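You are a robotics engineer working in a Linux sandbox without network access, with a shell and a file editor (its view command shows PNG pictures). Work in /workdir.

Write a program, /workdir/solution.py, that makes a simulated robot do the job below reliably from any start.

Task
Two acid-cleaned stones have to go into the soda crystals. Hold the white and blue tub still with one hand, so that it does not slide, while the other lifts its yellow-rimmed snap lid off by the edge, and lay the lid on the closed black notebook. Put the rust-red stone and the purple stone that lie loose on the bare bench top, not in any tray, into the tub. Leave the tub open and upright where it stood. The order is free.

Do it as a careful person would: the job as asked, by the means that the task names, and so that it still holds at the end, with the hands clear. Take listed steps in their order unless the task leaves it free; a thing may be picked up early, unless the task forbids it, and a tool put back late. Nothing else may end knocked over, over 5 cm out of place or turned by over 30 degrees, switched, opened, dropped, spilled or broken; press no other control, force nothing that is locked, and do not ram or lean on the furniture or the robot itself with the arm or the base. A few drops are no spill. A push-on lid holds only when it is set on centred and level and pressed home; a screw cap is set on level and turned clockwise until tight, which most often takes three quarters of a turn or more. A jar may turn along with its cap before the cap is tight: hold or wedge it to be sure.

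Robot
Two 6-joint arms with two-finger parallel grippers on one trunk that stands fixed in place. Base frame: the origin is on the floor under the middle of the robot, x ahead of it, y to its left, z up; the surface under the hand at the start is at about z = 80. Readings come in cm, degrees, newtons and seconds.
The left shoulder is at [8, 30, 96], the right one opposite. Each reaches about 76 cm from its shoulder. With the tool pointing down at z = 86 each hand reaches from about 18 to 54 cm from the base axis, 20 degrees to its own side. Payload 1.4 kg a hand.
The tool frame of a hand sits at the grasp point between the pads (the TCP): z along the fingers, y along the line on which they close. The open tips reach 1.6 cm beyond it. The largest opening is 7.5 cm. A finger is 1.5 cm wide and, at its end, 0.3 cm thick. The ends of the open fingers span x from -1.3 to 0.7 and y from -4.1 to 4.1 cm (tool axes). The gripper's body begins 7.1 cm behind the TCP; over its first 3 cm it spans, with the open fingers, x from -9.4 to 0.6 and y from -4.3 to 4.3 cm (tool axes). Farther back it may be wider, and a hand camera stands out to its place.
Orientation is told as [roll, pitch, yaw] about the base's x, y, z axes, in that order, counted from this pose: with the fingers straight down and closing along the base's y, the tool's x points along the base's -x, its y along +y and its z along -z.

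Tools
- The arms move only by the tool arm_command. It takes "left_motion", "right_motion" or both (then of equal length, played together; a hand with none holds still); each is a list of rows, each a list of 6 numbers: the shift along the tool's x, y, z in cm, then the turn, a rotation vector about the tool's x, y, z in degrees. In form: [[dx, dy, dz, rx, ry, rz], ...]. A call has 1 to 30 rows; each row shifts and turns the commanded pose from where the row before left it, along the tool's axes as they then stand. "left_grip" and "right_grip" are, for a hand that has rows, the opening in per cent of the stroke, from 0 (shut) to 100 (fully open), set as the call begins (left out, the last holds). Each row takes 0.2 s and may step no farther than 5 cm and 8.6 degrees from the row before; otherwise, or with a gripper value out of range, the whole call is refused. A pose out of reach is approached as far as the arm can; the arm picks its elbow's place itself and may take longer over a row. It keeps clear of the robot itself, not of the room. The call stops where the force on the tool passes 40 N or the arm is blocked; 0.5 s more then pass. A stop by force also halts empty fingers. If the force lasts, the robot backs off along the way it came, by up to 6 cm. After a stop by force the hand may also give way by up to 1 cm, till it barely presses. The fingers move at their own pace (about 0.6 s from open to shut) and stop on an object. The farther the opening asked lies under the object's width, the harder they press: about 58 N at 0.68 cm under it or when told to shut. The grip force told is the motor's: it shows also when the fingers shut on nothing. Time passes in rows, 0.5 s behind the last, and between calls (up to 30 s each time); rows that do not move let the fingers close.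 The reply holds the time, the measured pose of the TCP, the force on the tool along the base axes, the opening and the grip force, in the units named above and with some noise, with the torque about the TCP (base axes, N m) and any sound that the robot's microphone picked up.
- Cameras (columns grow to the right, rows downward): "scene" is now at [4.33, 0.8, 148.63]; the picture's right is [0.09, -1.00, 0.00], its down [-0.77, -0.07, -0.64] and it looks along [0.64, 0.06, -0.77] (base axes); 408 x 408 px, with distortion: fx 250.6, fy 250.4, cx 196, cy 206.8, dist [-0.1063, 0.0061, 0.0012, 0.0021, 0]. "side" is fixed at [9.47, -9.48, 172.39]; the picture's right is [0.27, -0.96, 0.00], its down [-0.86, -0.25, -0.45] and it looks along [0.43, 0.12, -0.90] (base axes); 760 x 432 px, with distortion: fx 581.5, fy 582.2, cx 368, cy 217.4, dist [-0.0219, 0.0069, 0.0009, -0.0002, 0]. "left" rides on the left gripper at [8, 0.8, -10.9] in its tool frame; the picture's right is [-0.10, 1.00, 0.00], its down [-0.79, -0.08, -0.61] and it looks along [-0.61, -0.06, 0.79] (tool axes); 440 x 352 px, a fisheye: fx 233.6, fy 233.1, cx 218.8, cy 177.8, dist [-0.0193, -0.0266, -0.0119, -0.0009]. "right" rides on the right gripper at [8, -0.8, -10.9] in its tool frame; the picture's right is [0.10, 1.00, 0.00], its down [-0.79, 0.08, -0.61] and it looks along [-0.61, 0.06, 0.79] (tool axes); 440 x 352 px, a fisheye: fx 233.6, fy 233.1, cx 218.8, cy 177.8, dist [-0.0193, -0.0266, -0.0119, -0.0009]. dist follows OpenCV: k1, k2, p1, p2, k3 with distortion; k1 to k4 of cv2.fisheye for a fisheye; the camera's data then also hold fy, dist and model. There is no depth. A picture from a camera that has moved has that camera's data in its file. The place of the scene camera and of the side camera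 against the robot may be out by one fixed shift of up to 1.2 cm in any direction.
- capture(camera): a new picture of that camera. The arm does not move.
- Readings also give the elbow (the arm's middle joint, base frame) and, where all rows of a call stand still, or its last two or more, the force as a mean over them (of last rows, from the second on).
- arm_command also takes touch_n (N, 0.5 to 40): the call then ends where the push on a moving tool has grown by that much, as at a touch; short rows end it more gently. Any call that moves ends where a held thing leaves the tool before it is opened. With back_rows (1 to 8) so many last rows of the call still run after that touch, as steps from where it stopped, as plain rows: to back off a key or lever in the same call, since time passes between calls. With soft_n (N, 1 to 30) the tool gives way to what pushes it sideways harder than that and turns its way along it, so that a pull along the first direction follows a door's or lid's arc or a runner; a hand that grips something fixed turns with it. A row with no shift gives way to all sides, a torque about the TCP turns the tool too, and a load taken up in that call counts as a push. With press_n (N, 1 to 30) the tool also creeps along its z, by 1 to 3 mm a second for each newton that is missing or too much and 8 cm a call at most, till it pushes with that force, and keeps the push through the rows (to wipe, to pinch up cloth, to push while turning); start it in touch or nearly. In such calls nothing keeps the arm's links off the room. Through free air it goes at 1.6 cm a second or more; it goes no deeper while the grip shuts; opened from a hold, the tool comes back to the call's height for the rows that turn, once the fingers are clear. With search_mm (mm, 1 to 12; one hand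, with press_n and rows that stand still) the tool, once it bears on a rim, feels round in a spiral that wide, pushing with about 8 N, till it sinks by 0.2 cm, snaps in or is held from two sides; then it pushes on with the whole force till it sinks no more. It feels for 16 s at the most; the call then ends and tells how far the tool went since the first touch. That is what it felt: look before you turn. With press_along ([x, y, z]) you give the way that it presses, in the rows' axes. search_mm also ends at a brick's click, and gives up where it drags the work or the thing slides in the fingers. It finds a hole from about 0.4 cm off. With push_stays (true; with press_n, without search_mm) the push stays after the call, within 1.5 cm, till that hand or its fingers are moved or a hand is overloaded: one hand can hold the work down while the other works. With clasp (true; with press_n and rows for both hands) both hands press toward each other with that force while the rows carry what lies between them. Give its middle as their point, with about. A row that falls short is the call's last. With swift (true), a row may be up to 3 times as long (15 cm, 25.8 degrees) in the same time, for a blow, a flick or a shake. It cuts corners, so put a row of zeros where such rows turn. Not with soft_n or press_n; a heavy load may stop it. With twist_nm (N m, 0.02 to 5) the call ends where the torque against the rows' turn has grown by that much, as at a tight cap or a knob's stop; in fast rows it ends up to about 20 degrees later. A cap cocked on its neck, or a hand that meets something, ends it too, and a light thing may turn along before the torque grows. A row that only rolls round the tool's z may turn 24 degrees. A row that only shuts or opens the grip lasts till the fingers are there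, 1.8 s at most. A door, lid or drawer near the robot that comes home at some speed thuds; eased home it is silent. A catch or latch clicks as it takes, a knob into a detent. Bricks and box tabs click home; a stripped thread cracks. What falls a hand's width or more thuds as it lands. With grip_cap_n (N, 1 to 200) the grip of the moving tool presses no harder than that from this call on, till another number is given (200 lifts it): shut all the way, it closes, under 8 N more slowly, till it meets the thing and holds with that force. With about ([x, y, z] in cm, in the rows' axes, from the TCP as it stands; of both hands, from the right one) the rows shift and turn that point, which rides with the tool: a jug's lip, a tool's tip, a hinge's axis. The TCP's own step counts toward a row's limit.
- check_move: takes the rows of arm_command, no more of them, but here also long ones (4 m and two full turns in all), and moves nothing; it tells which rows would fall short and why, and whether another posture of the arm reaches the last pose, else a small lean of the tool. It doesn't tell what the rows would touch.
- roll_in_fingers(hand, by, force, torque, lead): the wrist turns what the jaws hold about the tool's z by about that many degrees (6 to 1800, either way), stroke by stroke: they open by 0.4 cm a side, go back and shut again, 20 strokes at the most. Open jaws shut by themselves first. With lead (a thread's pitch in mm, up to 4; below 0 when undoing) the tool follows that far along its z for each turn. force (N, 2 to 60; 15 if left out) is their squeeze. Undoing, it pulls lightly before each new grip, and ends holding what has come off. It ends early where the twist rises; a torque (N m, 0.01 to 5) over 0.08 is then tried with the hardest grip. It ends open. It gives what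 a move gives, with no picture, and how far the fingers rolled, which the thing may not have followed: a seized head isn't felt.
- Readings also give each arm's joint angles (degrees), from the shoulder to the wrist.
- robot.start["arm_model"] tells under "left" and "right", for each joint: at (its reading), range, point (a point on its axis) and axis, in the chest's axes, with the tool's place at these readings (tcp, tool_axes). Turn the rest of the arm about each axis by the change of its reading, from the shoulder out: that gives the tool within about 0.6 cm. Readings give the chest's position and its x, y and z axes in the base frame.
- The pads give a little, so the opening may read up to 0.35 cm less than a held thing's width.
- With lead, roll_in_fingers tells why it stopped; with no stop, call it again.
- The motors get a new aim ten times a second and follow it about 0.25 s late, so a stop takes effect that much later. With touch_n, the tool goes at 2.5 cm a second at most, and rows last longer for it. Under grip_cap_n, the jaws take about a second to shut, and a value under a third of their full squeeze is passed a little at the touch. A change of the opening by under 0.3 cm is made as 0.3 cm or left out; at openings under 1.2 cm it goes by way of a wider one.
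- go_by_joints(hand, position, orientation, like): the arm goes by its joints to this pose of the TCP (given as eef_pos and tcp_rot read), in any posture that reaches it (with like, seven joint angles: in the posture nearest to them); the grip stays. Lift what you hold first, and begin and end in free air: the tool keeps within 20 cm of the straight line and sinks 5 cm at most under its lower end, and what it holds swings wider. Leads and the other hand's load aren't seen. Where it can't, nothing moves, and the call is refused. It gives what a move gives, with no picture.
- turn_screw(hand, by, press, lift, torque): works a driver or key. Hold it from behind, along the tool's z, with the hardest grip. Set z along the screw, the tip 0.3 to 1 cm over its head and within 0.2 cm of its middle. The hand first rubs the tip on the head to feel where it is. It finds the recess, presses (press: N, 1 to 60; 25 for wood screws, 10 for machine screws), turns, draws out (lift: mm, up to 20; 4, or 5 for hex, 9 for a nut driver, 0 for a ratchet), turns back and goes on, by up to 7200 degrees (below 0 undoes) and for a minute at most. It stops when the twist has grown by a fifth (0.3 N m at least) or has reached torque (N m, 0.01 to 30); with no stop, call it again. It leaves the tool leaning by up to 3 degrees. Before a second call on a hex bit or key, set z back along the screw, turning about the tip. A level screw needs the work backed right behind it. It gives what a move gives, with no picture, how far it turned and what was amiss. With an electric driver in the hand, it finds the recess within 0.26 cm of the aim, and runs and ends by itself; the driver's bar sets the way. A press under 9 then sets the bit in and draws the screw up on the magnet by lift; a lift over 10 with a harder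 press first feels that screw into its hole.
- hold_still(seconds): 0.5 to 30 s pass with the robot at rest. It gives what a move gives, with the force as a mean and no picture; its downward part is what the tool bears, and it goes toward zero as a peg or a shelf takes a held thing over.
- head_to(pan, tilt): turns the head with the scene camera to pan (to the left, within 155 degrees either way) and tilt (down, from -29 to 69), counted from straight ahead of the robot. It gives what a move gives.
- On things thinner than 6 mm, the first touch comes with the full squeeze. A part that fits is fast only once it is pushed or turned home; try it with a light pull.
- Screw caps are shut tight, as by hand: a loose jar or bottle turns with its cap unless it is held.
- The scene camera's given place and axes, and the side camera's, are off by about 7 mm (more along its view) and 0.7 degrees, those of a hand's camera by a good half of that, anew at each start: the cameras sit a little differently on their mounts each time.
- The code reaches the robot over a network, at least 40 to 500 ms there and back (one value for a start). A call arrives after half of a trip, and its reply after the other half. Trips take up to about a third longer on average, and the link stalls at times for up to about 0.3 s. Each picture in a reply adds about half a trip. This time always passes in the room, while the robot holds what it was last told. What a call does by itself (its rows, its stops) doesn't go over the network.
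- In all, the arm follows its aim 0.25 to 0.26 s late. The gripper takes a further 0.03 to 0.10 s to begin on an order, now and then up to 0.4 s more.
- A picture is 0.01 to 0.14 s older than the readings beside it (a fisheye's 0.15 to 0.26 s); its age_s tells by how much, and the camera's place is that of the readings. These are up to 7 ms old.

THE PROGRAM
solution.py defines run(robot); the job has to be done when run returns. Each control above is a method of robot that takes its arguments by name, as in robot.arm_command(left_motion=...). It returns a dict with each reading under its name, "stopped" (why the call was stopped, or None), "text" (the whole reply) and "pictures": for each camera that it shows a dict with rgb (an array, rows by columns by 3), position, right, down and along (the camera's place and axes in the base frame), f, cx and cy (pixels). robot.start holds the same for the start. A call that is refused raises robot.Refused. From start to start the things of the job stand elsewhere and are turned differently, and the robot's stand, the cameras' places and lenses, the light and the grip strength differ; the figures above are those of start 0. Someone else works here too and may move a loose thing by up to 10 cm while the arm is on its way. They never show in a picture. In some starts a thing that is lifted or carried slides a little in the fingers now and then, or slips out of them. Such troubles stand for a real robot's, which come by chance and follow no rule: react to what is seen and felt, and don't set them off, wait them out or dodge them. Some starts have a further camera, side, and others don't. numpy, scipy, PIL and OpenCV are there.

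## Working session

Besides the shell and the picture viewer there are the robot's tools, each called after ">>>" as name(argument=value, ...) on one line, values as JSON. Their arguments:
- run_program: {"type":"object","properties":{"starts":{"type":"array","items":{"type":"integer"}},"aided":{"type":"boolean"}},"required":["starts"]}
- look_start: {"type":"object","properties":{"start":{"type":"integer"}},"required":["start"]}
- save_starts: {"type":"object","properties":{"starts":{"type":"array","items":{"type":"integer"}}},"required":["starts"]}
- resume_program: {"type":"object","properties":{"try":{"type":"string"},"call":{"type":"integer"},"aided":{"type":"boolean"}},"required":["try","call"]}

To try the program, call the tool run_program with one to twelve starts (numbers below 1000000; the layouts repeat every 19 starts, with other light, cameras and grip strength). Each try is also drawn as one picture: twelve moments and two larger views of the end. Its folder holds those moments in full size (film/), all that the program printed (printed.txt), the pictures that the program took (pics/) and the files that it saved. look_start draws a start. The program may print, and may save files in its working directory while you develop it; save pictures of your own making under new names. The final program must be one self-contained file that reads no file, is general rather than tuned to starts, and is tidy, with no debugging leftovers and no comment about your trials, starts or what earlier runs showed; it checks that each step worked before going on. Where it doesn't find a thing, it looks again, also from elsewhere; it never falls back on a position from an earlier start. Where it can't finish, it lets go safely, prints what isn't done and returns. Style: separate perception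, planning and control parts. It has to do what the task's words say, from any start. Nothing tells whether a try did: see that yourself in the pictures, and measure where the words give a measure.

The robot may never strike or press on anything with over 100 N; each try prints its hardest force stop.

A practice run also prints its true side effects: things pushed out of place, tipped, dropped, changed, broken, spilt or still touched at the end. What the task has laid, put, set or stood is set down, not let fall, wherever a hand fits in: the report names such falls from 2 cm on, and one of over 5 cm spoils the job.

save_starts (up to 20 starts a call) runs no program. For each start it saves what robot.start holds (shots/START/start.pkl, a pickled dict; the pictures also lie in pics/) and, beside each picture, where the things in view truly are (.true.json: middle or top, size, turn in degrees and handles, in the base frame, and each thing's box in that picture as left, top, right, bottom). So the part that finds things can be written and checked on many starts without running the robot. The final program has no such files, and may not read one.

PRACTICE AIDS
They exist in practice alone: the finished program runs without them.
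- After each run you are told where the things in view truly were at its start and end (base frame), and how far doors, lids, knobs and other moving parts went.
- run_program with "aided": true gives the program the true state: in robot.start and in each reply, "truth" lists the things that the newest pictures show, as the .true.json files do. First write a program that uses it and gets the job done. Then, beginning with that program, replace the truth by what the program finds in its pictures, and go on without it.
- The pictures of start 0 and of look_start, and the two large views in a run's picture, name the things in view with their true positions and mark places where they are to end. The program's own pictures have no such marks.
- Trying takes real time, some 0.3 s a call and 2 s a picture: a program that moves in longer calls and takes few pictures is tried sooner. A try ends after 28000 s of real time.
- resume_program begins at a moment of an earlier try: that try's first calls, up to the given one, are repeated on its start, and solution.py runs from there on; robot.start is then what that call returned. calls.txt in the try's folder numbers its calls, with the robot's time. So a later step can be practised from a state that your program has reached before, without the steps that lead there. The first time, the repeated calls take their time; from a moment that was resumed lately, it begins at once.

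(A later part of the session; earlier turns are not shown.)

```bash
cd /workdir && ls && wc -l src/*.py && cat dev/build.sh && cat src/i_rescue.py
```

```text
__pycache__
crop.py
dev
mont.py
pics
runs
shots
solution.py
src
src_ctx4
src_ctx5
src_ctx6
src_ctx7
src_ctx8
src_ctx9
start0
tbl.py
v
  113 src/a_geometry.py
   53 src/b_view.py
  281 src/c_bench.py
  161 src/d_tub.py
  108 src/e_lid.py
  116 src/f_kin.py
  303 src/g_plan.py
  208 src/h_control.py
   94 src/i_rescue.py
  378 src/j_job.py
 1815 total
#!/bin/bash
# build.sh [extra file]: dev build with logging;  build.sh final: the program alone
cd /workdir
if [ "$1" = final ]; then cat src/[a-z]_*.py | grep -v '^ *#D ' > solution.py
else cat src/[a-z]_*.py dev/dbg.py $1 | sed 's/^\( *\)#D /\1/' > solution.py; fi
python3 -m py_compile solution.py


class LidRescue:
    """The left hand's ways to get back a lid that has slipped from it."""

    def __init__(self, arm):
        self.arm, self.tried = arm, []

    def inspect(self, scene):
        """Look from two sides: the lid's frame, whether it is upturned, and how far the arm's readings shift the scene."""
        arm, frames = self.arm, None
        near = (scene.foot + scene.notebook.p) / 2 if scene.lid is None else scene.lid
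        for offset in (20, -12):
            near = np.r_[near[:2], BENCH + TUB_HEIGHT / 2]
            arm.swing(lookout(near, aim(arm.kinematics.bearing(near) + offset, 55), 13, 8), opening=FULL_OPENING)
            view, hidden = arm.look()
            earlier, frames = frames, lid_frames(view, hidden, near, 16)
            lid = agreeing(frames, frames if earlier is None else earlier)
            near = lid.p
        tub = find_tub(view, "open", upright(scene.foot), 4, hidden | hull_mask(view, lid_points(lid), 2), least=0.35)
        #D D('loose lid',lid.p,lid.R[:,2],is_upturned(view,lid),'tub',tub and tub.p,LAST['share'])
        return lid, is_upturned(view, lid), (0 if tub is None else tub.p - scene.foot) * np.array([1, 1, 0])

    def close_in(self, lid, path, opening):
        """Go to where the path looks from; the rest of the path, fitted to the lid as seen from there."""
        self.tried.append(path)
        self.arm.retire()
        self.arm.swing(path[0], opening=opening)
        self.arm.line(path[1])
        seen = agreeing(lid_frames(*self.arm.look(), lid.p, 9), [lid])
        normal, spoke = seen.R[:, 2], path[2].p - lid.p
        error = seen.p - lid.p + spoke @ lid.R[:, 2] * lid.R[:, 2] - spoke @ normal * normal
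        #D D('close',seen.p,normal,'error',error)
        if np.linalg.norm(error) > 3:
            raise Trouble("the loose lid isn't where it was seen")
        return [moved(pose, error) for pose in path[1:]]

    def pinch_edge(self, lid, path):
        before, at, lifted = self.close_in(lid, path, 4.0)
        self.arm.line(before)
        self.arm.line(at, SLOW)
        self.arm.take("lid")
        #D self.arm.link.picture('left'); D('edge',self.arm.opening)
        self.arm.line(lifted, SLOW)
        self.arm.check_load()

    def pinch_skirt(self, lid, path):
        arm = self.arm
        _, at, raised, over, laid = self.close_in(lid, path, 3.2)
        arm.line(moved(at, 2.2 * UP))
        arm.touch_down(5.0)
        arm.shift(-0.3 * UP, SLOW)
        #D arm.link.picture('left')
        arm.grip(0.0)
        arm.line(raised, SLOW)
        carried = lid_frames(*arm.look(), lid.p + raised.p - at.p, 9)
        #D D('skirt',arm.opening,[f.p for f in carried])
        if carried and carried[0].p[2] > lid.p[2] + 1.5:
            arm.line(over)
            arm.line(moved(laid, 2.0 * UP))
        arm.touch_down(6.0)
        arm.grip(2.0)
        arm.shift(3 * UP, SLOW)

    def push(self, lid, path):
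        arm = self.arm
        _, *path = self.close_in(lid, path, 4.0)
        arm.line(moved(path[0], 3.5 * UP), opening=0.0)
        bench = arm.touch_down(6.0)
        path = [moved(pose, (bench + 0.25 - (path[0].p + path[0].R @ FINGERTIP)[2]) * UP) for pose in path]
        #D arm.link.picture('left')
        arm.trace([step for start, end in zip([arm.pose] + path, path) for step in straight_path(start, end, SLOW)])
        #D arm.link.picture('left'); D('pushed')
        arm.shift(2 * UP + unit(path[0].p - path[-1].p), SLOW)

    def attempt(self, scene):
        """Take the lid in hand, or bring it onto the notebook. The result is False if it lies where neither can be done."""
        lid, upturned, offset = self.inspect(scene)
        foot, notebook, kinematics = scene.foot + offset, moved(scene.notebook, offset), self.arm.kinematics
        around = shifted(np.vstack([scene.clutter, cylinder(scene.foot, TUB_RIM_R, TUB_HEIGHT)]
                                   + [stone_cylinder(stone) for stone in scene.stones]), offset)
        ways = [(self.pinch_edge, edge_pinches(lid, foot), 4.0, np.vstack([around, cylinder(lid.p, 40, NOTEBOOK_TOP)]))]
        if abs(lid.R[2, 2]) > np.cos(np.radians(25)) and lid.p[2] < BENCH + 5:
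            if upturned:
                ways.append((self.pinch_skirt, skirt_pinches(lid, notebook, foot), 3.2, around))
            if beyond_notebook(notebook, lid.p) < LID_R - 0.3:
                ways.append((self.push, pushes(lid, notebook, kinematics.bearing(lid.p)), 0.0, around))
        for follow, options, opening, obstacles in ways:
            path = best_path(kinematics, options, opening, obstacles, self.tried)
            if path:
                #D D(follow.__name__,path[2].p,AD(path[2].R),path[-1].p)
                follow(lid, path)
                return True
        return False
```

```bash
cd /workdir && cat src/j_job.py
```

```text
Option = namedtuple("Option", "merit stone arm grasp obstacles direct")


class Job:
    """The steps of the job, and what is known to be done."""

    ROUNDS, PRIES, RESCUES = 24, 10, 6
    HEAD_POSES = ((5, 52), (20, 46), (-10, 58))

    def __init__(self, robot):
        self.link = Link(robot)
        self.left, self.right = self.arms = Arm(self.link, "left"), Arm(self.link, "right")
        self.scene, self.scene_error = None, np.zeros(3)
        self.lid_loose, self.pried, self.pinch_depth = False, [], 0.4
        self.lifted, self.foot_by_hands = False, None
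        self.rescue, self.rescues_left = LidRescue(self.left), self.RESCUES
        self.stowed = set()
        self.origin, self.tried, self.doubted, self.lost_over_tub = None, [], [], set()

    def undone(self):
        lid = [] if self.scene and lid_on_notebook(self.scene) else ["the lid isn't on the notebook"]
        return lid + [f"the {kind} isn't in the tub" for kind in STONES if kind not in self.stowed]

    def work(self):
        """Look and take the next step, till nothing is left to do."""
        for _ in range(self.ROUNDS):
            try:
                self.prepare()
                self.survey()
                self.align_head()
                if not self.undone():
                    return
                self.next_step()
            except Trouble as trouble:
                print(f"Looking again, as {trouble}.")
                #D D('TROUBLE',trouble)

    def leave(self):
        """Set down what a hand still holds, and take both hands clear."""
        for arm, step in product(self.arms, (self.unload, Arm.retire)):
            try:
                step(arm)
            except Trouble as trouble:
                print(f"On leaving, {trouble}.")

    def unload(self, arm):
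        if arm.load == "lid":
            self.lay_lid(insist=False)
        elif arm.load:
            self.put_down(arm, *self.origin)

    def next_step(self):
        holder = next((arm for arm in self.arms if arm.load), None)
        if holder and holder.load == "lid":
            self.lay_lid()
        elif holder:
            self.put_in(holder)
        elif self.scene.covered:
            self.open_tub()
        elif self.rescues_left and not lid_on_notebook(self.scene):
            self.rescue_lid()
        elif len(self.stowed) < len(STONES):
            self.move_stone()
        else:
            raise Stuck("the lid lies where the hands can't get it onto the notebook")

    def prepare(self):
        """Take the hands clear, and learn how their cameras sit."""
        for arm in self.arms:
            arm.retire()
            if not arm.holds():
                arm.load = None
            arm.calibrate()

    def survey(self):
        """Read the bench from the head camera."""
        for pan, tilt in self.HEAD_POSES:
            self.link.call("head_to", pan=pan, tilt=tilt)
            try:
                self.scene = read_scene(View(self.link.picture("scene"), self.scene_error), self.scene, self.lifted)
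            except Trouble as trouble:
                missed = trouble
                #D D('missed',trouble)
            else:
                #D scene=self.scene; D('scene',LAST['share'],'foot',scene.foot[:2],'nb',scene.notebook.p[:2],'lid',scene.lid,*[f'{s.kind[:4]} {s.place[:2]} {s.score:.2f}' for s in scene.stones if s.kind])
                return
        raise missed

    def align_head(self):
        """Bring the head's view in line with the hands' readings, once these have placed the tub."""
        foot, self.foot_by_hands = self.foot_by_hands, None
        if foot is not None and flat_distance(foot, self.scene.foot) < 5:
            self.scene_error = self.scene_error + (foot - self.scene.foot) * [1, 1, 0]
            self.survey()

    # ---- the lid

    @property
    def lid_state(self):
        return "ajar" if self.lid_loose else "shut"

    def brace(self, brace, tub):
        """Set the right hand's open fingers round the tub."""
        tub = self.right.servo(self.lid_state, tub, brace_pose(*brace, 4.0), 1.5)
        for _ in range(3):
            for gap in (1.2, 0.1):
                goal = brace_pose(*brace, gap)
                tub = self.right.servo(self.lid_state, tub, goal, 0.3 * (1 + gap))
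            if np.linalg.norm(within(tub, self.right.pose).p - goal.p) < 0.7:
                return tub
        raise Trouble("the right hand doesn't come to rest at the tub")

    def clamp_holds(self, clamp, thumb, tub):
        """Raise the clamp's force in stages, as long as the tub stands straight between the hands."""
        force = CLAMP_FORCES[min(len(self.pried), len(CLAMP_FORCES) - 1)]
        #D D('force',force)
        clamp.press(0.25 * force)
        for share in (0.55, 1.0):
            clamp.press(share * force)
            clamped = self.left.spot_tub("shut", tub)
            #D clamped and THUMB(self,clamped)
            if (clamped is None or lean_between(clamped, tub) > 3.5
                    or not thumb_seated(thumb, within(clamped, self.left.pose), self.left.opening)):
                return False
        return True

    def spread_thumb(self):
        """Open the left fingers bit by bit, the lower one staying where it is, till the lid pops."""
        opening, upward = 0.06, np.sign(self.left.pose.R[2, 1])
        for wider in (0.6, 1.05, 1.45, 1.8, 2.15, 2.5):
            self.left.play([[0.0, float(upward * (wider - opening) / 4), 0.0, 0.0, 0.0, 0.0]] * 2 + [STILL] * 3, wider)
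            opening = wider
            if "pop" in self.link.sounds:
                break
        #D D('pried',self.link.sounds,opening)

    def pry(self, plan, tub):
        """Clamp the tub between the hands and push the lid's edge up."""
        left, outward = self.left, heading(plan.thumb.phi)
        for gap, tolerance in ((3.0, 1.5), (1.0, 0.3), (0.05, 0.3)):
            tub = left.servo("shut", tub, thumb_pose(*plan.thumb, gap), tolerance, opening=0.15)
        clamp = Clamp(left, self.right, -tub.R @ outward, heading(plan.brace.azimuth))
        self.link.sounds = ""
        try:
            if self.clamp_holds(clamp, plan.thumb, tub):
                self.spread_thumb()
                #D "pop" in self.link.sounds or THUMB(self,left.see_tub('ajar',tub))
        finally:
            self.pried.append(plan)
            clamp.press(5.0)
            clamp.press(-1.0)
            self.lid_loose = "pop" in self.link.sounds
            left.shift(2 * outward)
        return left.see_tub(self.lid_state, tub)

    def lift_lid(self, pinch, tub, braced):
        """Pinch the loosened lid by its edge and lift it off."""
        left, outward = self.left, heading(pinch.phi)
        for radius, tolerance in ((7.2, 0.4), (5.55, 0.3)):
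            tub = left.servo("ajar", tub, pinch_pose(*pinch, radius, 11.1), tolerance, opening=2.6)
        left.shift(-self.pinch_depth * outward, SLOW)
        left.take("lid")
        self.lifted = True
        #D D('pinched',left.opening)
        left.shift(3.5 * UP, SLOW)
        if left.opening < THINNEST["lid"]:
            self.pinch_depth = min(self.pinch_depth + 0.4, 1.6)
        elif not self.right.sees_standing("ajar", braced):
            self.lid_loose = self.lifted = False
            left.shift(-3.5 * UP, SLOW)
            left.let_go(2.6)
            raise Trouble("the tub rises with its lid")
        left.shift(2.5 * UP + 3 * outward, SLOW)
        #D self.link.picture('left'); D('lifted',left.opening)
        left.check_load()

    def lay_lid(self, offset=0.0, insist=True):
        """Lay the lid on the notebook, which the left hand expects at offset from where the head saw it."""
        left = self.left
        azimuth = plan_lay(left.kinematics, self.scene.notebook, self.scene.clutter)
        notebook = moved(self.scene.notebook, offset)
        left.swing(moved(lay_pose(azimuth, 18), notebook.p), CAREFUL)
        for height in (13, 9):
            left.line(placed(levelled(notebook), lay_pose(azimuth, height)))
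            view, hidden = left.look()
            seen = fit_notebook(view, notebook, 8, hidden)
            #D D('notebook',LAST['share'],azimuth,*([] if seen is None else [seen.p,np.degrees(seen.R[:2,2])]),left.opening)
            if seen is None and height == 13 and insist:
                raise Trouble("the notebook isn't where it was seen")
            notebook = seen or notebook
        left.line(placed(levelled(notebook), lay_pose(azimuth, 5.8)), SLOW)
        left.let_go(2.2)
        left.line(placed(levelled(notebook), lay_pose(azimuth, 2.3)), SLOW)
        #D self.link.picture('left'); D('low')
        left.shift(-3.5 * heading(azimuth), SLOW)

    def open_tub(self):
        left, right, foot = self.left, self.right, self.scene.foot
        obstacles = shifted(np.vstack([self.scene.clutter] + [stone_cylinder(stone) for stone in self.scene.stones]), -foot)
        plan = plan_opening(left.kinematics, right.kinematics, foot, foot, obstacles, self.pried)
        right.swing(moved(brace_lookout(plan.brace), foot), opening=FULL_OPENING)
        left.swing(moved(thumb_lookout(plan.thumb), foot), opening=0.15)
        tub, braced = (arm.see_tub(self.lid_state, upright(foot), 5.5) for arm in self.arms)
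        while True:
            if len(self.pried) >= self.PRIES:
                raise Stuck("the lid doesn't come loose")
            plan = plan_opening(left.kinematics, right.kinematics, tub.p, braced.p, obstacles, self.pried)
            #D D(plan)
            braced = self.brace(plan.brace, braced)
            if not self.lid_loose:
                tub = self.pry(plan, tub)
            if self.lid_loose:
                break
        self.foot_by_hands = (tub.p + braced.p) / 2
        self.lift_lid(plan.pinch, tub, braced)
        self.lay_lid((tub.p - foot) * [1, 1, 0])

    def rescue_lid(self):
        self.rescues_left -= 1
        if not self.rescue.attempt(self.scene):
            self.rescues_left //= 3
            raise Trouble("no way to the loose lid is free")
        if self.left.load:
            self.lay_lid()

    # ---- the stones

    def see_stone(self, arm, stone, reach, surely):
        """The picture, and the sighting in it that matches stone; unless surely, it may seem of neither kind."""
        view, hidden = arm.look()
        stones = stones_close_by(view, hidden, stone.place, reach)
        #D D(arm.side,'near',stone.place,*[f'{str(s.kind)[:4]} {s.place[:2]}' for s in stones])
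        for kind in (stone.kind, DIM) if surely else (stone.kind, DIM, None):
            alike = [other for other in stones if other.kind == kind]
            if alike:
                return view, min(alike, key=lambda other: flat_distance(other.place, stone.place))
        raise Trouble(f"the {stone.kind} isn't where it was seen")

    def other(self, arm):
        return self.left if arm is self.right else self.right

    def approach(self, arm, stone, grasp, obstacles):
        """Close in on a stone, looking twice; the grasp, the last picture and the stone's place in it."""
        try:
            arm.swing(stone_lookouts(stone.place, grasp.R)[0], opening=grasp.opening)
            first = self.see_stone(arm, stone, 5.5, surely=False)[1]
            # The stone may have been moved, or this arm's readings may place everything a little aside.
            obstacles = np.vstack([obstacles, shifted(obstacles, first.place - stone.place)])
            grasp = plan_grasp(arm.kinematics, first.place, obstacles, self.tried) or grasp
            #D D('  regrasp',AD(grasp.R),grasp.opening,grasp.merit)
            for pose in stone_lookouts(first.place, grasp.R):
                arm.line(pose, opening=grasp.opening)
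            view, second = self.see_stone(arm, first._replace(kind=stone.kind), 3.5, surely=first.kind is None)
        except Trouble:
            self.doubted.append(stone.place)
            raise
        finally:
            self.tried.append(grasp.R)
        return grasp, view, second.place

    def pick(self, arm, stone, grasp, obstacles):
        """Take a stone off the bench; the result is how far the arm's readings place it from the sighting."""
        self.other(arm).retire()
        grasp, view, place = self.approach(arm, stone, grasp, obstacles)
        arm.line(moved(grasp_pose(place, grasp.R), 2.4 * UP))
        bench = arm.touch_down(5.5)
        place = place_after_touch(view.p, place, bench)
        arm.line(moved(grasp_pose(place, grasp.R), 0.5 * UP), SLOW)
        arm.settle(grasp_pose(place, grasp.R))
        #D self.link.picture(arm.side); D('at stone',arm.pose.p-grasp_pose(place, grasp.R).p)
        arm.take(stone.kind)
        self.origin = Pose(place, grasp.R)
        #D held = arm.opening
        arm.shift(3 * UP, SLOW)
        #D self.link.picture(arm.side); D('held',held,arm.opening)
        arm.check_load()
        self.tried = []
        for pose in stone_lookouts(place, grasp.R)[::-1]:
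            arm.line(pose)
        return place - stone.place

    def put_in(self, arm):
        kind, release = arm.load, plan_release(arm.kinematics, self.scene.foot, arm.opening)
        if release is None:
            self.put_down(arm, *self.origin)
            raise Trouble(f"the {arm.side} hand can't get into the tub")
        arm.swing(moved(tub_lookout(release.pose.R), self.scene.foot), 2.2)
        tub = arm.see_tub("open", upright(self.scene.foot), 5.5)
        release = plan_release(arm.kinematics, tub.p, arm.opening) or release
        #D D('release',release.height,release.pose.p,AD(release.pose.R))
        above = over_rim(release.pose)
        self.lost_over_tub.add(kind)
        tub = arm.servo("open", tub, above, 0.4)
        #D HELD(arm,tub,kind)
        arm.line(placed(tub, release.pose), SLOW)
        #D t=arm.spot_tub('open',tub); t and D('in',within(t,arm.pose).p-release.pose.p,arm.opening)
        width = arm.opening
        arm.let_go(width + RELEASE_GAP)
        self.stowed.add(kind)
        #D D('opened',arm.opening-width)
        arm.grip(width + 0.3)  # spread fingers can wedge in the rim and take the tub along
        arm.line(placed(tub, above), SLOW)
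        if not arm.sees_standing("open", tub):
            #D D('TUB CAME ALONG')
            arm.line(placed(tub, release.pose), SLOW)
            arm.grip(width - 0.7)
            arm.line(placed(tub, above), SLOW)
        #D D('out')

    def put_down(self, arm, place, R):
        arm.swing(stone_lookouts(place, R)[0], 2.2)
        arm.line(moved(grasp_pose(place, R), 2.5 * UP))
        arm.touch_down(6.0)
        arm.let_go(FULL_OPENING)

    def options(self, sightings):
        """The ways to take the stones that are still to be moved, the best first."""
        def belief(stone):
            return stone.score - 0.15 * sum(flat_distance(place, stone.place) < 2.5 for place in self.doubted)

        scene, options = self.scene, []
        releases = {arm: plan_release(arm.kinematics, scene.foot, 3.8) for arm in self.arms}
        heights = {arm: release.height if release else np.inf for arm, release in releases.items()}
        likeliest = {stone.kind: stone for stone in sorted(sightings, key=belief)}
        for stone, arm in product(likeliest.values(), self.arms):
            if stone.kind in set(STONES) - self.stowed and belief(stone) > 0.5:
                others = [stone_cylinder(other) for other in scene.stones if flat_distance(other.place, stone.place) > 4]
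                clutter = np.vstack([scene.clutter, notebook_cylinders(scene.notebook)])
                obstacles = np.vstack([clutter[flat_distance(clutter, stone.place) > 3.2],
                                       cylinder(scene.foot, TUB_RIM_R, TUB_HEIGHT)] + others)
                grasp = plan_grasp(arm.kinematics, stone.place, obstacles, self.tried)
                direct = heights[arm] <= max(HIGHEST_RELEASE, heights[self.other(arm)] + 1)
                if grasp:
                    merit = 15 * min(belief(stone), 0.85) + grasp.merit - (min(heights[arm], 9) if direct else 11)
                    options.append(Option(merit, stone, arm, grasp, obstacles, direct))
        return sorted(options, key=lambda option: -option.merit)

    def search(self):
        """Seek with the hands' cameras what the head camera doesn't show."""
        for arm, spot, pose in search_lookouts(self.arms, self.scene.foot):
            self.other(arm).retire()
            arm.swing(pose, opening=FULL_OPENING)
            stones = stones_round(*arm.look(), spot, 15)
            #D D(arm.side,'near',spot,*[f'{str(s.kind)[:4]} {s.place[:2]} {s.score:.2f}' for s in stones])
            options = self.options(stones)
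            if options:
                return options
        return []

    def move_stone(self):
        options = self.options(self.scene.stones) or self.search()
        if not options:
            self.stowed |= self.lost_over_tub
            self.doubted = []
            raise Trouble("no stone is found on the bench")
        _, stone, arm, grasp, obstacles, direct = options[0]
        self.lost_over_tub.discard(stone.kind)
        #D D('pick',stone.kind,arm.side,AD(grasp.R),grasp.opening,grasp.merit,'direct' if direct else 'relay')
        if direct:
            self.pick(arm, stone, grasp, obstacles)
            self.put_in(arm)
        else:
            place, R = plan_handover(arm.kinematics, self.other(arm).kinematics, stone.place, obstacles, self.scene.front)
            #D D('handover',place,AD(R))
            self.put_down(arm, place + self.pick(arm, stone, grasp, obstacles), R)


def run(robot):
    job = Job(robot)
    #D job.ROUNDS=14
    try:
        job.work()
    except Stuck as stuck:
        print(f"Giving up, as {stuck}.")
    job.leave()
    print("Not done: " + "; ".join(job.undone()) + "." if job.undone() else "Done.")
```

```bash
cd /workdir && cat src/h_control.py && cat dev/x2.py dev/dbg.py
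```

```text
# ======================================================================================
# Control
# ======================================================================================

STILL = [0.0] * 6
FAST, CAREFUL, SLOW = 3.3, 1.5, 0.5  # cm a row
THINNEST = {"lid": 0.3, **dict.fromkeys(STONES, 1.8)}
OUTLINES = {"lid": [(x, y, z + LID_AHEAD) for x, z, _ in circle(LID_R + 1, count=12) for y in (-1, 1)],
            **dict.fromkeys(STONES, list(product((-3, 3), (-2.5, 2.5), (-1.5, 3))))}


class Link:
    """The robot with its newest readings."""

    def __init__(self, robot):
        self.robot, self.readings = robot, robot.start
        self.sounds = ""

    def call(self, control, **arguments):
        try:
            reply = getattr(self.robot, control)(**arguments)
        except self.robot.Refused as refusal:
            raise Trouble(f"{control} was refused: {refusal}") from refusal
        if "left_eef_pos" in reply:
            self.readings = reply
        self.sounds += " ".join(line for line in reply["text"].splitlines() if line.startswith("heard"))
        return reply

    def picture(self, camera):
        return self.call("capture", camera=camera)["pictures"][camera]


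class Arm:
    def __init__(self, link, side):
        self.link, self.side = link, side
        start = link.robot.start
        self.kinematics = Kinematics(start["arm_model"][side], np.array(start["chest position"]))
        self.camera_error, self.lag = np.zeros(3), np.zeros(6)
        self.load = None

    @property
    def pose(self):
        readings = self.link.readings
        R = Rotation.from_euler("xyz", readings[f"{self.side}_tcp_rot"], degrees=True).as_matrix()
        return Pose(np.array(readings[f"{self.side}_eef_pos"], float), R @ np.diag([-1.0, 1.0, -1.0]))

    @property
    def joints(self):
        return np.array(self.link.readings[f"{self.side}_joint angles"], float)[self.kinematics.used]

    @property
    def opening(self):
        return self.link.readings[f"{self.side}_gripper_width"]

    def play(self, rows, opening=None, **options):
        if opening is not None:
            options[f"{self.side}_grip"] = float(np.clip(100 * opening / FULL_OPENING, 0, 100))
        for first in range(0, len(rows), 30):
            reply = self.link.call("arm_command", **{f"{self.side}_motion": rows[first:first + 30]}, **options)
            if reply["stopped"]:
                raise Trouble(f"the {self.side} arm {reply['stopped']}")

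    def grip(self, opening, **options):
        self.play([STILL] * 5, opening, **options)

    def take(self, name):
        self.grip(0.0)
        self.load = name

    def holds(self):
        return self.load is not None and self.opening >= THINNEST[self.load]

    def check_load(self):
        if self.load and not self.holds():
            name, self.load = self.load, None
            raise Trouble(f"the {self.side} hand has lost the {name}")

    def let_go(self, opening):
        self.check_load()
        self.load = None
        self.grip(opening)

    def trace(self, path, opening=None):
        """Lead the hand along a path of poses, taking up each joint's play where it turns back."""
        arm = self.kinematics
        q = arm.refine(self.pose, self.joints, 0)[0]
        aims = [arm.leading(self.pose, q, self.lag)]
        for pose in path:
            before, q = q, arm.refine(pose, q, 0)[0]
            self.lag = np.clip(self.lag + 6 * (q - before), -arm.play(pose), arm.play(pose))
            aims += straight_path(aims[-1], arm.leading(pose, q, self.lag), 4.0)
        self.play(rows_along(aims), opening)

    def line(self, goal, pace=CAREFUL, opening=None):
        self.trace(straight_path(self.pose, goal, pace), opening)

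    def shift(self, by, pace=CAREFUL, opening=None):
        self.line(moved(self.pose, by), pace, opening)

    def swing(self, goal, pace=FAST, opening=None):
        """Go to goal by the joints; for changes of posture in free air."""
        q = self.kinematics.solve(goal, self.joints)
        if q is None:
            raise Trouble(f"the {self.side} arm can't reach {np.round(goal.p)}")
        #D low=[(P.p+hand_points(7.5)@P.R.T)[:,2].min() for P in map(self.kinematics.forward,np.linspace(self.joints,q,15))]
        #D if min(low)<min(low[0],low[-1])-1 and min(low)<95: D('SWING SAGS',np.array([low[0],min(low),low[-1]]))
        self.trace(paced_joint_path(self.kinematics, self.joints, q, pace), opening)

    def settle(self, goal, within_cm=0.25):
        """Go the last bit to goal against the joints' friction."""
        for _ in range(3):
            self.line(goal, SLOW)
            if np.linalg.norm(self.pose.p - goal.p) < within_cm:
                break

    def touch_down(self, most):
        """Lower the hand in steps till it stays behind, and ease off again; the height of its tips at the touch."""
        step, heights = 0.6, [self.pose.p[2]]
        for count in range(1, int(most / step) + 3):
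            self.shift(-step * UP, SLOW)
            heights.append(self.pose.p[2])
            if count > 1 and heights[-3] - heights[-1] < 0.25:
                tips = (self.pose.p + self.pose.R @ FINGERTIP)[2]
                #D D('touch',tips,-np.diff(heights),np.round(self.link.readings[self.side+'_ft_force']))
                self.shift((count * step - heights[0] + heights[-1]) * UP, SLOW)
                return tips
        raise Trouble(f"the {self.side} hand doesn't find the bench")

    def withdraw(self):
        """Draw the fingers back out of whatever they are at, and rise."""
        pose = self.pose
        if pose.p[2] < BENCH + 16:
            self.shift(-4 * pose.R[:, 2])
            rise = max(BENCH + 17 - self.pose.p[2], 0)
            self.shift(rise * (UP - 0.2 * heading(azimuth_of(pose.R[:, 2]))), FAST)

    def retire(self):
        if np.linalg.norm(self.pose.p - ready_pose(self.side).p) > 5:
            self.withdraw()
            self.swing(ready_pose(self.side, -90 if self.load == "lid" else 0), CAREFUL if self.load else FAST)

    def look(self):
        """A picture from the hand at rest, and the part of it that the hand and its load cover."""
        self.play([STILL])
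        self.check_load()
        view = View(self.link.picture(self.side), self.pose.R @ self.camera_error)
        return view, finger_mask(view, self.pose, self.opening, OUTLINES.get(self.load))

    def calibrate(self):
        """Learn from the open fingertips how the camera sits, unless that is known."""
        for roll in (0, 30):
            if self.camera_error.any() or self.load:
                return
            self.swing(ready_pose(self.side, roll), opening=FULL_OPENING)
            error = camera_error(self.look()[0], self.pose, self.opening)
            #D D('camera error',self.side,error)
            if error is not None:
                self.camera_error = error

    def spot_tub(self, state, near, reach=2.4):
        """The tub's frame as this arm's readings place it; None if it isn't seen."""
        view, hidden = self.look()
        tub = find_tub(view, state, near, reach, hidden)
        #D D(self.side,state,LAST['share'],*([] if tub is None else ['foot',tub.p,'tilt',np.degrees(tub.R[:2,2]),'tcp',within(tub,self.pose).p]))
        return tub and levelled(tub)

    def see_tub(self, state, near, reach=2.4):
        tub = self.spot_tub(state, near, reach)
        if tub is None:
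            raise Trouble(f"the {self.side} hand doesn't see the tub where it stood")
        return tub

    def sees_standing(self, state, tub):
        """Whether the tub still stands as this hand saw it before."""
        now = self.spot_tub(state, tub)
        return now is not None and abs(now.p[2] - tub.p[2]) < 1.2 and lean_between(now, tub) < 7

    def servo(self, state, tub, goal, within_cm, opening=None):
        """Bring the hand to a pose in the tub's frame, looking after each move; the tub's frame as last seen."""
        for _ in range(3):
            self.line(placed(tub, goal), opening=opening)
            tub = self.see_tub(state, tub)
            if np.linalg.norm(within(tub, self.pose).p - goal.p) < within_cm:
                break
        return tub


class Clamp:
    """The two soft arms pressing the tub between them, from where they stand."""

    def __init__(self, left, right, left_push, right_push):
        self.link, self.arms = left.link, (left, right)
        self.rest = [arm.joints for arm in self.arms]
        self.aims = [arm.joints + arm.lag for arm in self.arms]
        self.pushes = (left_push, right_push - 0.1 * UP)
        self.lines = (1.5 * left.pose.R[:, 2], 5.7 * right_push)
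        left.lag = right.lag = np.zeros(6)

    def press(self, force):
        aims = [arm.kinematics.loaded(q, force * push, line)
                for arm, q, push, line in zip(self.arms, self.rest, self.pushes, self.lines)]
        motions = {f"{arm.side}_motion": rows_along(joint_path(arm.kinematics, old, new, 4)) + [STILL] * 2
                   for arm, old, new in zip(self.arms, self.aims, aims)}
        self.aims = aims
        stopped = self.link.call("arm_command", **motions)["stopped"]
        if stopped:
            raise Trouble(f"pressing the tub {stopped}")

def run(robot):
    job = Job(robot); job.ROUNDS = 7
    job.link.picture('scene')
    foot = np.r_[TRUTH['soda crystals tub']['centre'][:2], 80.]
    job.scene, job.lifted, job.lid_loose, job.stowed, job.foot_by_hands = Scene(foot, *[None] * 6), True, True, set(STONES), foot
    try: job.work()
    except Stuck as s: print('stuck', s)
    job.leave(); print(job.undone())

# ---- development only
import pickle as _pk
np.set_printoptions(precision=2,suppress=True,linewidth=200)
_LOG=[]; TRUTH={}
_call=Link.call
def _logged(self,control,**a):
    r=_call(self,control,**a)
    for t in r.get('truth') or []: TRUTH[t['name']]=t
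    if control=='capture':
        _LOG.append(dict(cam=a['camera'],pic=r['pictures'][a['camera']],r={k:v for k,v in self.readings.items() if k!='pictures'},truth=r.get('truth')))
        _pk.dump(_LOG[-1],open(f'cap{len(_LOG)-1:03d}.pkl','wb'))
    if r.get('stopped'): D('  STOP',r['stopped'][:90])
    for l in r['text'].splitlines():
        if 'short by' in l: D('  SHORT',l[:5],l[l.find('(')+1:][:90])
        elif l.startswith('heard') and 'pop' not in l: D('  ',l[:100])
    return r
Link.call=_logged
_out=open('dbg.txt','w'); _old={}
def D(*a):
    t=''
    for k,n in (('T','soda crystals tub'),('L','lid'),('J','field-found jasper'),('F','field-found fluorite'),('N','notebook')):
        if n in TRUTH:
            v=(TRUTH[n]['centre'],TRUTH[n].get('tilt'))
            if _old.get(k)!=v: t+=f' {k}{v[0]}/{v[1]}'.replace(', ',' '); _old[k]=v
    print(f'[{len(_LOG)-1}]',*[f'{x:.2f}' if isinstance(x,float) else ' '.join(str(x).split()) for x in a],'|'+t if t else '',file=_out,flush=True)
LAST={}
def AD(R): return f'az{azimuth_of(R[:,2]):.0f}/dip{np.degrees(-np.arcsin(R[2,2])):.0f}'
def THUMB(job,tub):
    P=within(tub,job.left.pose); t=thumb_tip(P,job.left.opening); up=np.sign(P.R[2,1])*P.R[:,1]; r=job.link.readings
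    D(f'  thumb w{job.left.opening} phi{azimuth_of(t):.0f} gap{np.hypot(*t[:2])-wall_radius(t[2]):.2f} h{t[2]:.2f} lean{np.degrees(np.arcsin(up@heading(azimuth_of(t)))):.1f}',np.round(r['left_ft_force']),np.round(r['right_ft_force']))
def HELD(arm,tub,kind):
    n='field-found '+('fluorite' if kind.startswith('purple') else 'jasper')
    if n in TRUTH:
        P=within(tub,arm.pose); T=np.array(TRUTH['soda crystals tub']['centre'])-UP*5.35
        D('HELD',(np.array(TRUTH[n]['centre'])-T-P.p)@P.R)
```

```bash
cd /workdir && cat src/e_lid.py && grep -n "def " src/g_plan.py && sed -n '/^def best_path/,$p' src/g_plan.py
```

```text
def lid_points(lid, grow=0.0):
    """The two rims of the loose lid, whose frame lies at its middle with z square to its faces."""
    return lid.p + np.vstack([circle(LID_R + grow, side * (LID_THICK / 2 + grow), 48) for side in (-1, 1)]) @ lid.R.T


def yellow_patch(view, near, reach):
    """The pixels (column, row) of the largest yellow patch within reach of near; None if there is none."""
    red, green, blue = np.moveaxis(cv2.GaussianBlur(view.rgb, (0, 0), 0.6), -1, 0)
    around = hull_mask(view, near + np.vstack([circle(reach, height) for height in (-8, 8)]))
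    yellowness = np.where(around & (green > 0.62 * red) & (green < red), green - blue, 0)
    core = yellowness > 0.3 * green + 22
    labels, _ = ndimage.label(ndimage.binary_dilation(core, iterations=2))
    sizes = np.bincount(labels[core], minlength=2)
    if sizes.max() * (np.linalg.norm(near - view.p) / view.focal[0]) ** 2 < 6:
        return None
    inside = yellowness > np.maximum(0.48 * ndimage.maximum_filter(yellowness, 5), 25)
    return np.argwhere(inside & (labels == sizes.argmax()))[:, ::-1]


def lid_frames(view, hidden, near, reach):
    """The frames of the loose lid that match its outline; a single picture mostly leaves two different ones."""
    patch, ways = yellow_patch(view, near, reach), heading(np.arange(0, 360, 10))[:, :2]
    if patch is None:
        return []
    ends = patch[(patch @ ways.T).argmax(0)]
    free = view.sees(ends) & (np.linalg.norm(ends - view.centre, axis=1) < 0.9 * view.focal[0]) & ~hidden[ends[:, 1], ends[:, 0]]
    ways, ends = ways[free], ends[free]
    if len(ways) < 20:
        return []

    def frame(values):
        return Pose(values[:3], turn(np.r_[values[3:], 0]))

    def misses(values):
        return (view.project(lid_points(frame(values))) @ ways.T).max(0) - (ends * ways).sum(1) - 0.4

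    start = view.p + np.linalg.norm(near - view.p) * view.ray(ends.mean(0))
    fits = [least_squares(misses, np.r_[start, tilt[:2]], loss="cauchy", f_scale=0.7, max_nfev=50)
            for tilt in np.vstack([np.zeros(3), circle(1.1, count=6)])]
    costs = np.array([fit.cost / len(ways) for fit in fits])
    #D LAST['lidfits']=[(cost,fit.x) for cost,fit in zip(costs,fits)]
    return [frame(fit.x) for fit, cost in zip(fits, costs) if cost < min(2 * costs.min() + 0.05, 0.45)]


def agreeing(frames, earlier):
    """Of the lid's frames, the one that faces most like one from an earlier picture."""
    if not frames or not earlier:
        raise Trouble("the loose lid isn't seen")
    return max(frames, key=lambda frame: max(abs(frame.R[:, 2] @ other.R[:, 2]) for other in earlier))


def is_upturned(view, lid):
    """Whether the lid shows its yellow inside rather than its label."""
    _, green, blue = np.median(sample(view.rgb, view.project(lid.p + circle(2.5) @ lid.R.T)), 0)
    return blue < 0.6 * green


Scene = namedtuple("Scene", "foot covered lid notebook stones clutter front")


def find_closed_tub(view, lifted_at):
    """The frame of the tub with the lid on it, or None. A lid that was lifted counts only if it is back in its place."""
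    lid = find_level_lid(view, LID_TOP)
    if lid is None or (lifted_at is not None and flat_distance(lid, lifted_at) > 1.2):
        return None
    return find_tub(view, "shut", upright(lid), 1.2, free=2, least=0.56)


def find_loose_lid(view, foot):
    """The loose lid's middle, or None, and the pixels that it covers. Unless it lies level, it is put at half the tub's height."""
    lid = find_level_lid(view, LID_TOP)
    if lid is None or flat_distance(lid, foot) > LID_R + 1:
        lid = find_level_lid(view, NOTEBOOK_TOP + LID_THICK)
    if lid is not None:
        return lid, hull_mask(view, lid_points(Pose(lid, np.eye(3)), 0.2), 1)
    patch = yellow_patch(view, foot + [0, 16, 5], 30)
    if patch is None:
        return None, filled_hull(view, [], 0)
    return at_height(view.p, view.p + view.ray(patch.mean(0)), BENCH + TUB_HEIGHT / 2), filled_hull(view, patch, 1)


def read_scene(view, last, lifted):
    """All that the head camera tells about the bench; last is the scene before, lifted whether the lid has been off."""
    tub = find_closed_tub(view, last.foot if lifted else None)
    covered, lid, hidden = tub is not None, None, False
    if not covered and last:
        lid, hidden = find_loose_lid(view, last.foot)
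        tub = find_tub(view, "open", upright(last.foot), 12, hidden, free=2, least=0.36)
    if tub is None:
        raise Trouble("the tub isn't seen")
    hidden = hidden | tub_mask(view, tub.p, 0.2)
    notebook = find_notebook(view, hidden)
    if notebook is None:
        raise Trouble("the notebook isn't seen")
    corners = np.array(list(product((-1, 1), (-1, 1), (0, 1)))) * np.r_[np.add(NOTEBOOK_HALF, 1), 2.5]
    top = work_area(view, BENCH + STONE_HEIGHT / 2, hidden | hull_mask(view, notebook.p + corners @ notebook.R.T))
    return Scene(tub.p, covered, lid, notebook, find_stones(top), find_clutter(top), bench_front(top))


def beyond_notebook(notebook, places):
    """How far places lie outside the notebook's outline; inside it is below zero."""
    return (abs((places - notebook.p) @ notebook.R)[..., :2] - NOTEBOOK_HALF).max(-1)


def lid_on_notebook(scene):
    return scene.lid is not None and scene.lid[2] < BENCH + 3 and beyond_notebook(scene.notebook, scene.lid) < -4
3:def hand_points(opening):
15:def clearance(pose, opening, cylinders):
25:def cylinder(place, radius, height):
29:def stone_cylinder(stone):
33:def notebook_cylinders(notebook):
39:def shifted(cylinders, by):
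46:def brace_pose(azimuth, dip, gap=0.0):
54:def brace_lookout(brace):
58:def thumb_tip(pose, opening):
63:def thumb_pose(phi, dip, gap=0.0, height=8.8):
72:def thumb_seated(thumb, pose, opening):
78:def thumb_lookout(thumb):
83:def pinch_pose(phi, dip, radius, height):
95:def plan_opening(left, right, left_foot, right_foot, obstacles, tried=()):
100:    def fits(arm, foot, opening, poses):
105:    def pries(thumb):
111:    def pinches(pinch):
115:    def braces(brace):
120:    def cost(pair):
136:def lay_pose(azimuth, height):
141:def plan_lay(left, notebook, clutter):
143:    def merit(azimuth):
154:def best_path(arm, options, opening, obstacles, tried):
164:def edge_pinches(lid, foot):
173:def skirt_pinches(lid, notebook, foot):
185:def pushes(lid, notebook, bearing):
198:def grasp_pose(stone, R):
207:def place_after_touch(eye, stone, bench):
215:def lookout(place, R, height, back):
226:def stone_lookouts(stone, R):
233:def plan_grasp(arm, stone, obstacles, tried=()):
254:def tub_lookout(R):
258:def plan_release(arm, foot, width):
280:def over_rim(pose, foot=np.zeros(3)):
284:def search_lookouts(arms, foot):
294:def plan_handover(giver, taker, near, obstacles, front):
def best_path(arm, options, opening, obstacles, tried):
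    """Of pairs of a cost and a path, the best path that is free, in reach and unlike those tried; None if there is none."""
    rated = []
    for cost, path in options:
        room = min(clearance(pose, opening, obstacles) for pose in path)
        if room > 0.5:
            rated.append((cost - min(room, 2.5) + 2 * sum(pose_gap(path[2], other[2]) < 12 for other in tried), path))
    return next((path for _, path in sorted(rated, key=lambda item: item[0]) if arm.reaches(path)), None)


def edge_pinches(lid, foot):
    """Ways to pinch a raised or leaning lid by its edge and lift it away from the tub."""
    lift = 5 * UP + 3 * heading(azimuth_of(lid.p - foot))
    for flip, phi, dip in product((0, np.pi), range(0, 360, 15), (0, 9, -9, 18)):
        frame = Pose(lid.p, lid.R @ turn([flip, 0, 0]))
        far, before, at = (placed(frame, pinch_pose(phi, dip, LID_R + gap, 0)) for gap in (6, 3, -1.1))
        yield abs(dip) / 15, [moved(far, max(BENCH + 17 - far.p[2], 0) * UP), before, at, moved(at, lift)]


def skirt_pinches(lid, notebook, foot):
    """Ways to pinch the skirt of an upturned lid from above and set it down on the notebook."""
    carry = (notebook.p - lid.p) * [1, 1, 0]
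    rise = 4.0 if flat_distance(lid.p + np.linspace(0.15, 1)[:, None] * carry, foot).min() > 10.5 else 13.0
    for phi, side, dip in product(range(0, 360, 15), (-90, 90), (68, 60, 52, 45)):
        R, skirt = aim(phi + side, dip), lid.p + (LID_R - 0.1) * heading(phi)
        at = Pose(skirt - R @ FINGERTIP, R)
        on_cover = beyond_notebook(notebook, skirt + 2 * heading(phi)) < 1 and beyond_notebook(notebook, lid.p) > 0
        steps = (0 * UP, rise * UP, carry + rise * UP, carry + NOTEBOOK_TOP * UP)
        yield (68 - dip) / 16 + 3 * on_cover, stone_lookouts(skirt, R) + [moved(at, step) for step in steps]


def pushes(lid, notebook, bearing):
    """Ways to push a lid that lies partly on the notebook wholly onto it; the shut fingertips step up onto the cover."""
    for along, offset, dip in product((-4, -2, 0, 2, 4), range(-60, 61, 20), (68, 58, 48)):
        goal, R = notebook.p + along * notebook.R[:, 0], aim(bearing + offset, dip)
        way = heading(azimuth_of(goal - lid.p))
        tips = np.linspace(lid.p - (LID_R + 1.6) * way, goal - (LID_R + 0.8) * way, 12)
        tips[:, 2] = BENCH + np.interp(beyond_notebook(notebook, tips), (0.8, 2.8), (NOTEBOOK_TOP, 0))
        if (beyond_notebook(notebook, lid.p + 2 * way) < beyond_notebook(notebook, lid.p) - 1
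                and beyond_notebook(notebook, tips[0]) > 2):
            cost = (68 - dip) / 16 + abs(offset) / 70 + flat_distance(goal, lid.p) / 4
            yield cost, stone_lookouts(lid.p, R) + [Pose(tip - R @ FINGERTIP, R) for tip in tips]


def grasp_pose(stone, R):
    """The open fingers round a stone with this middle, their tips just above the bench.

    They reach a little past it, since a stone that is taken short is squeezed out."""
    tcp = stone + 0.7 * heading(azimuth_of(R[:, 2])) - R @ HELD_STONE
    tcp[2] = stone[2] - STONE_HEIGHT / 2 + 0.1 - (R @ FINGERTIP)[2]
    return Pose(tcp, R)


def place_after_touch(eye, stone, bench):
    """Where a stone that was seen from eye lies, now that the fingers have met the bench at this height.

    Fingers that meet it late are tipped up, and then the camera has placed the stone short."""
    place = at_height(eye, stone, bench + STONE_HEIGHT / 2)
    return place + 0.9 * np.clip(BENCH + 0.2 - bench, -0.5, 1.2) * heading(azimuth_of(place - eye))


def lookout(place, R, height, back):
    """Above a place and short of it by back, or by as much as keeps it well inside the hand camera's picture.

    The higher the hand, the flatter it has to be held."""
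    azimuth, dip = azimuth_of(R[:, 2]), np.degrees(np.arcsin(-R[2, 2]))
    dip = min(dip, 55) if height > 10 else dip
    eye = aim(0, dip) @ HAND_CAMERA
    back = max(back, (height + eye[2]) / np.tan(np.radians(dip - 9)) + eye[0])
    return Pose(place + UP * height - heading(azimuth) * back, aim(azimuth, dip))


def stone_lookouts(stone, R):
    return [lookout(stone, R, 15, 6), lookout(stone, R, 7, 3)]


Grasp = namedtuple("Grasp", "merit R opening")


def plan_grasp(arm, stone, obstacles, tried=()):
    """How to take a stone with most room for the hand, unlike the tool axes tried; None if it is out of reach."""
    options = []
    for dip, offset, opening in product((68, 60, 52, 46, 41, 37), range(-70, 71, 10), (FULL_OPENING, 6.5)):
        R = aim(arm.bearing(stone) + offset, dip)
        grasp = grasp_pose(stone, R)
        path = [grasp, moved(grasp, 3 * UP), stone_lookouts(stone, R)[1]]
        room = min(clearance(pose, opening, obstacles) for pose in path)
        cost = (68 - dip) / 16 + max(44 - dip, 0) / 5 + abs(offset) / 70 + (FULL_OPENING - opening)
        cost += 2 * sum(np.linalg.norm(turn_vector(R.T @ other)) < 0.4 for other in tried)
        options.append(Grasp(2 * min(room, 2.5) + 5 * min(room - 0.5, 0) - cost, R, opening))
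    for option in sorted(options, key=lambda option: -option.merit):
        beyond = grasp_pose(stone + 1.3 * unit(stone - arm.points[0]) - 1.5 * UP, option.R)
        if arm.reaches([beyond, moved(beyond, 5 * UP)] + stone_lookouts(stone, option.R)):
            return option
    return None


Release = namedtuple("Release", "height pose")


def tub_lookout(R):
    return lookout(TUB_HEIGHT * UP, R, 9.5, 4)


def plan_release(arm, foot, width):
    """Where in the tub to let go of a stone: as low as the wall allows. None if the arm can't get inside."""
    azimuth, sway = arm.bearing(foot), 0.4
    spots = np.array([heading(azimuth) * ahead + UP * height
                      for height in np.arange(5.6, TUB_HEIGHT - 1.0, 0.1) for ahead in np.arange(-1, 1.7, 0.2)])
    options = []
    for dip in (72, 66, 61, 56, 52, 48, 44, 40, 35):
        R = aim(azimuth, dip)
        points = spots[:, None] + (hand_points(width + RELEASE_GAP + 2 * sway) - HELD_STONE) @ R.T
        radius, above = np.hypot(points[..., 0], points[..., 1]), np.maximum(points[..., 2] - TUB_HEIGHT, 0)
        inside = np.maximum(wall_radius(points[..., 2] - above) - 0.15 - radius, 0)
        room = np.hypot(above, np.where(radius < 8, inside, radius - 8)).min(1)
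        if room.max() > 0.5:
            spot = spots[np.where(room > 0.5, spots[:, 2] - room, np.inf).argmin()]
            options.append(Release(spot[2], Pose(spot - R @ HELD_STONE, R)))
    for option in sorted(options, key=lambda option: option.height):
        beyond = moved(option.pose, foot + heading(azimuth))
        if arm.reaches([beyond, over_rim(beyond, foot), moved(tub_lookout(beyond.R), foot)]):
            return option
    return None


def over_rim(pose, foot=np.zeros(3)):
    return Pose(np.r_[pose.p[:2], foot[2] + TUB_HEIGHT + 3.6], pose.R)


def search_lookouts(arms, foot):
    """Pairs of an arm and a pose from which its camera sees a part of the bench, first the part behind the tub."""
    for spot in [foot + 13 * heading(azimuth_of(foot))] + [np.array([x, y, BENCH]) for y in (-12, 12, 36, -36) for x in (44, 62)]:
        for arm in sorted(arms, key=lambda arm: flat_distance(spot, arm.kinematics.points[0])):
            pose = lookout(spot, aim(arm.kinematics.bearing(spot), 55), 20, 13)
            if arm.kinematics.reaches([pose]):
                yield arm, spot, pose
                break


def plan_handover(giver, taker, near, obstacles, front):
    """A free place on the bench at which one arm can leave a stone for the other, and the giver's axes there."""
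    places = [np.array([x, y, near[2]]) for x in np.arange(max(44, front + 8), 62, 3) for y in range(-21, 25, 3)]
    for free in (12, 8):
        for place in sorted(places, key=lambda place: flat_distance(place, near) + flat_distance(place, taker.points[0]) * 1.5):
            if (flat_distance(obstacles, place) - obstacles[:, 2]).min() > free:
                plans = [plan_grasp(arm, place, obstacles) for arm in (giver, taker)]
                if all(plans) and min(plan.merit for plan in plans) > 3:
                    return place, plans[0].R
    raise Trouble("there is no free place that both hands reach")
```

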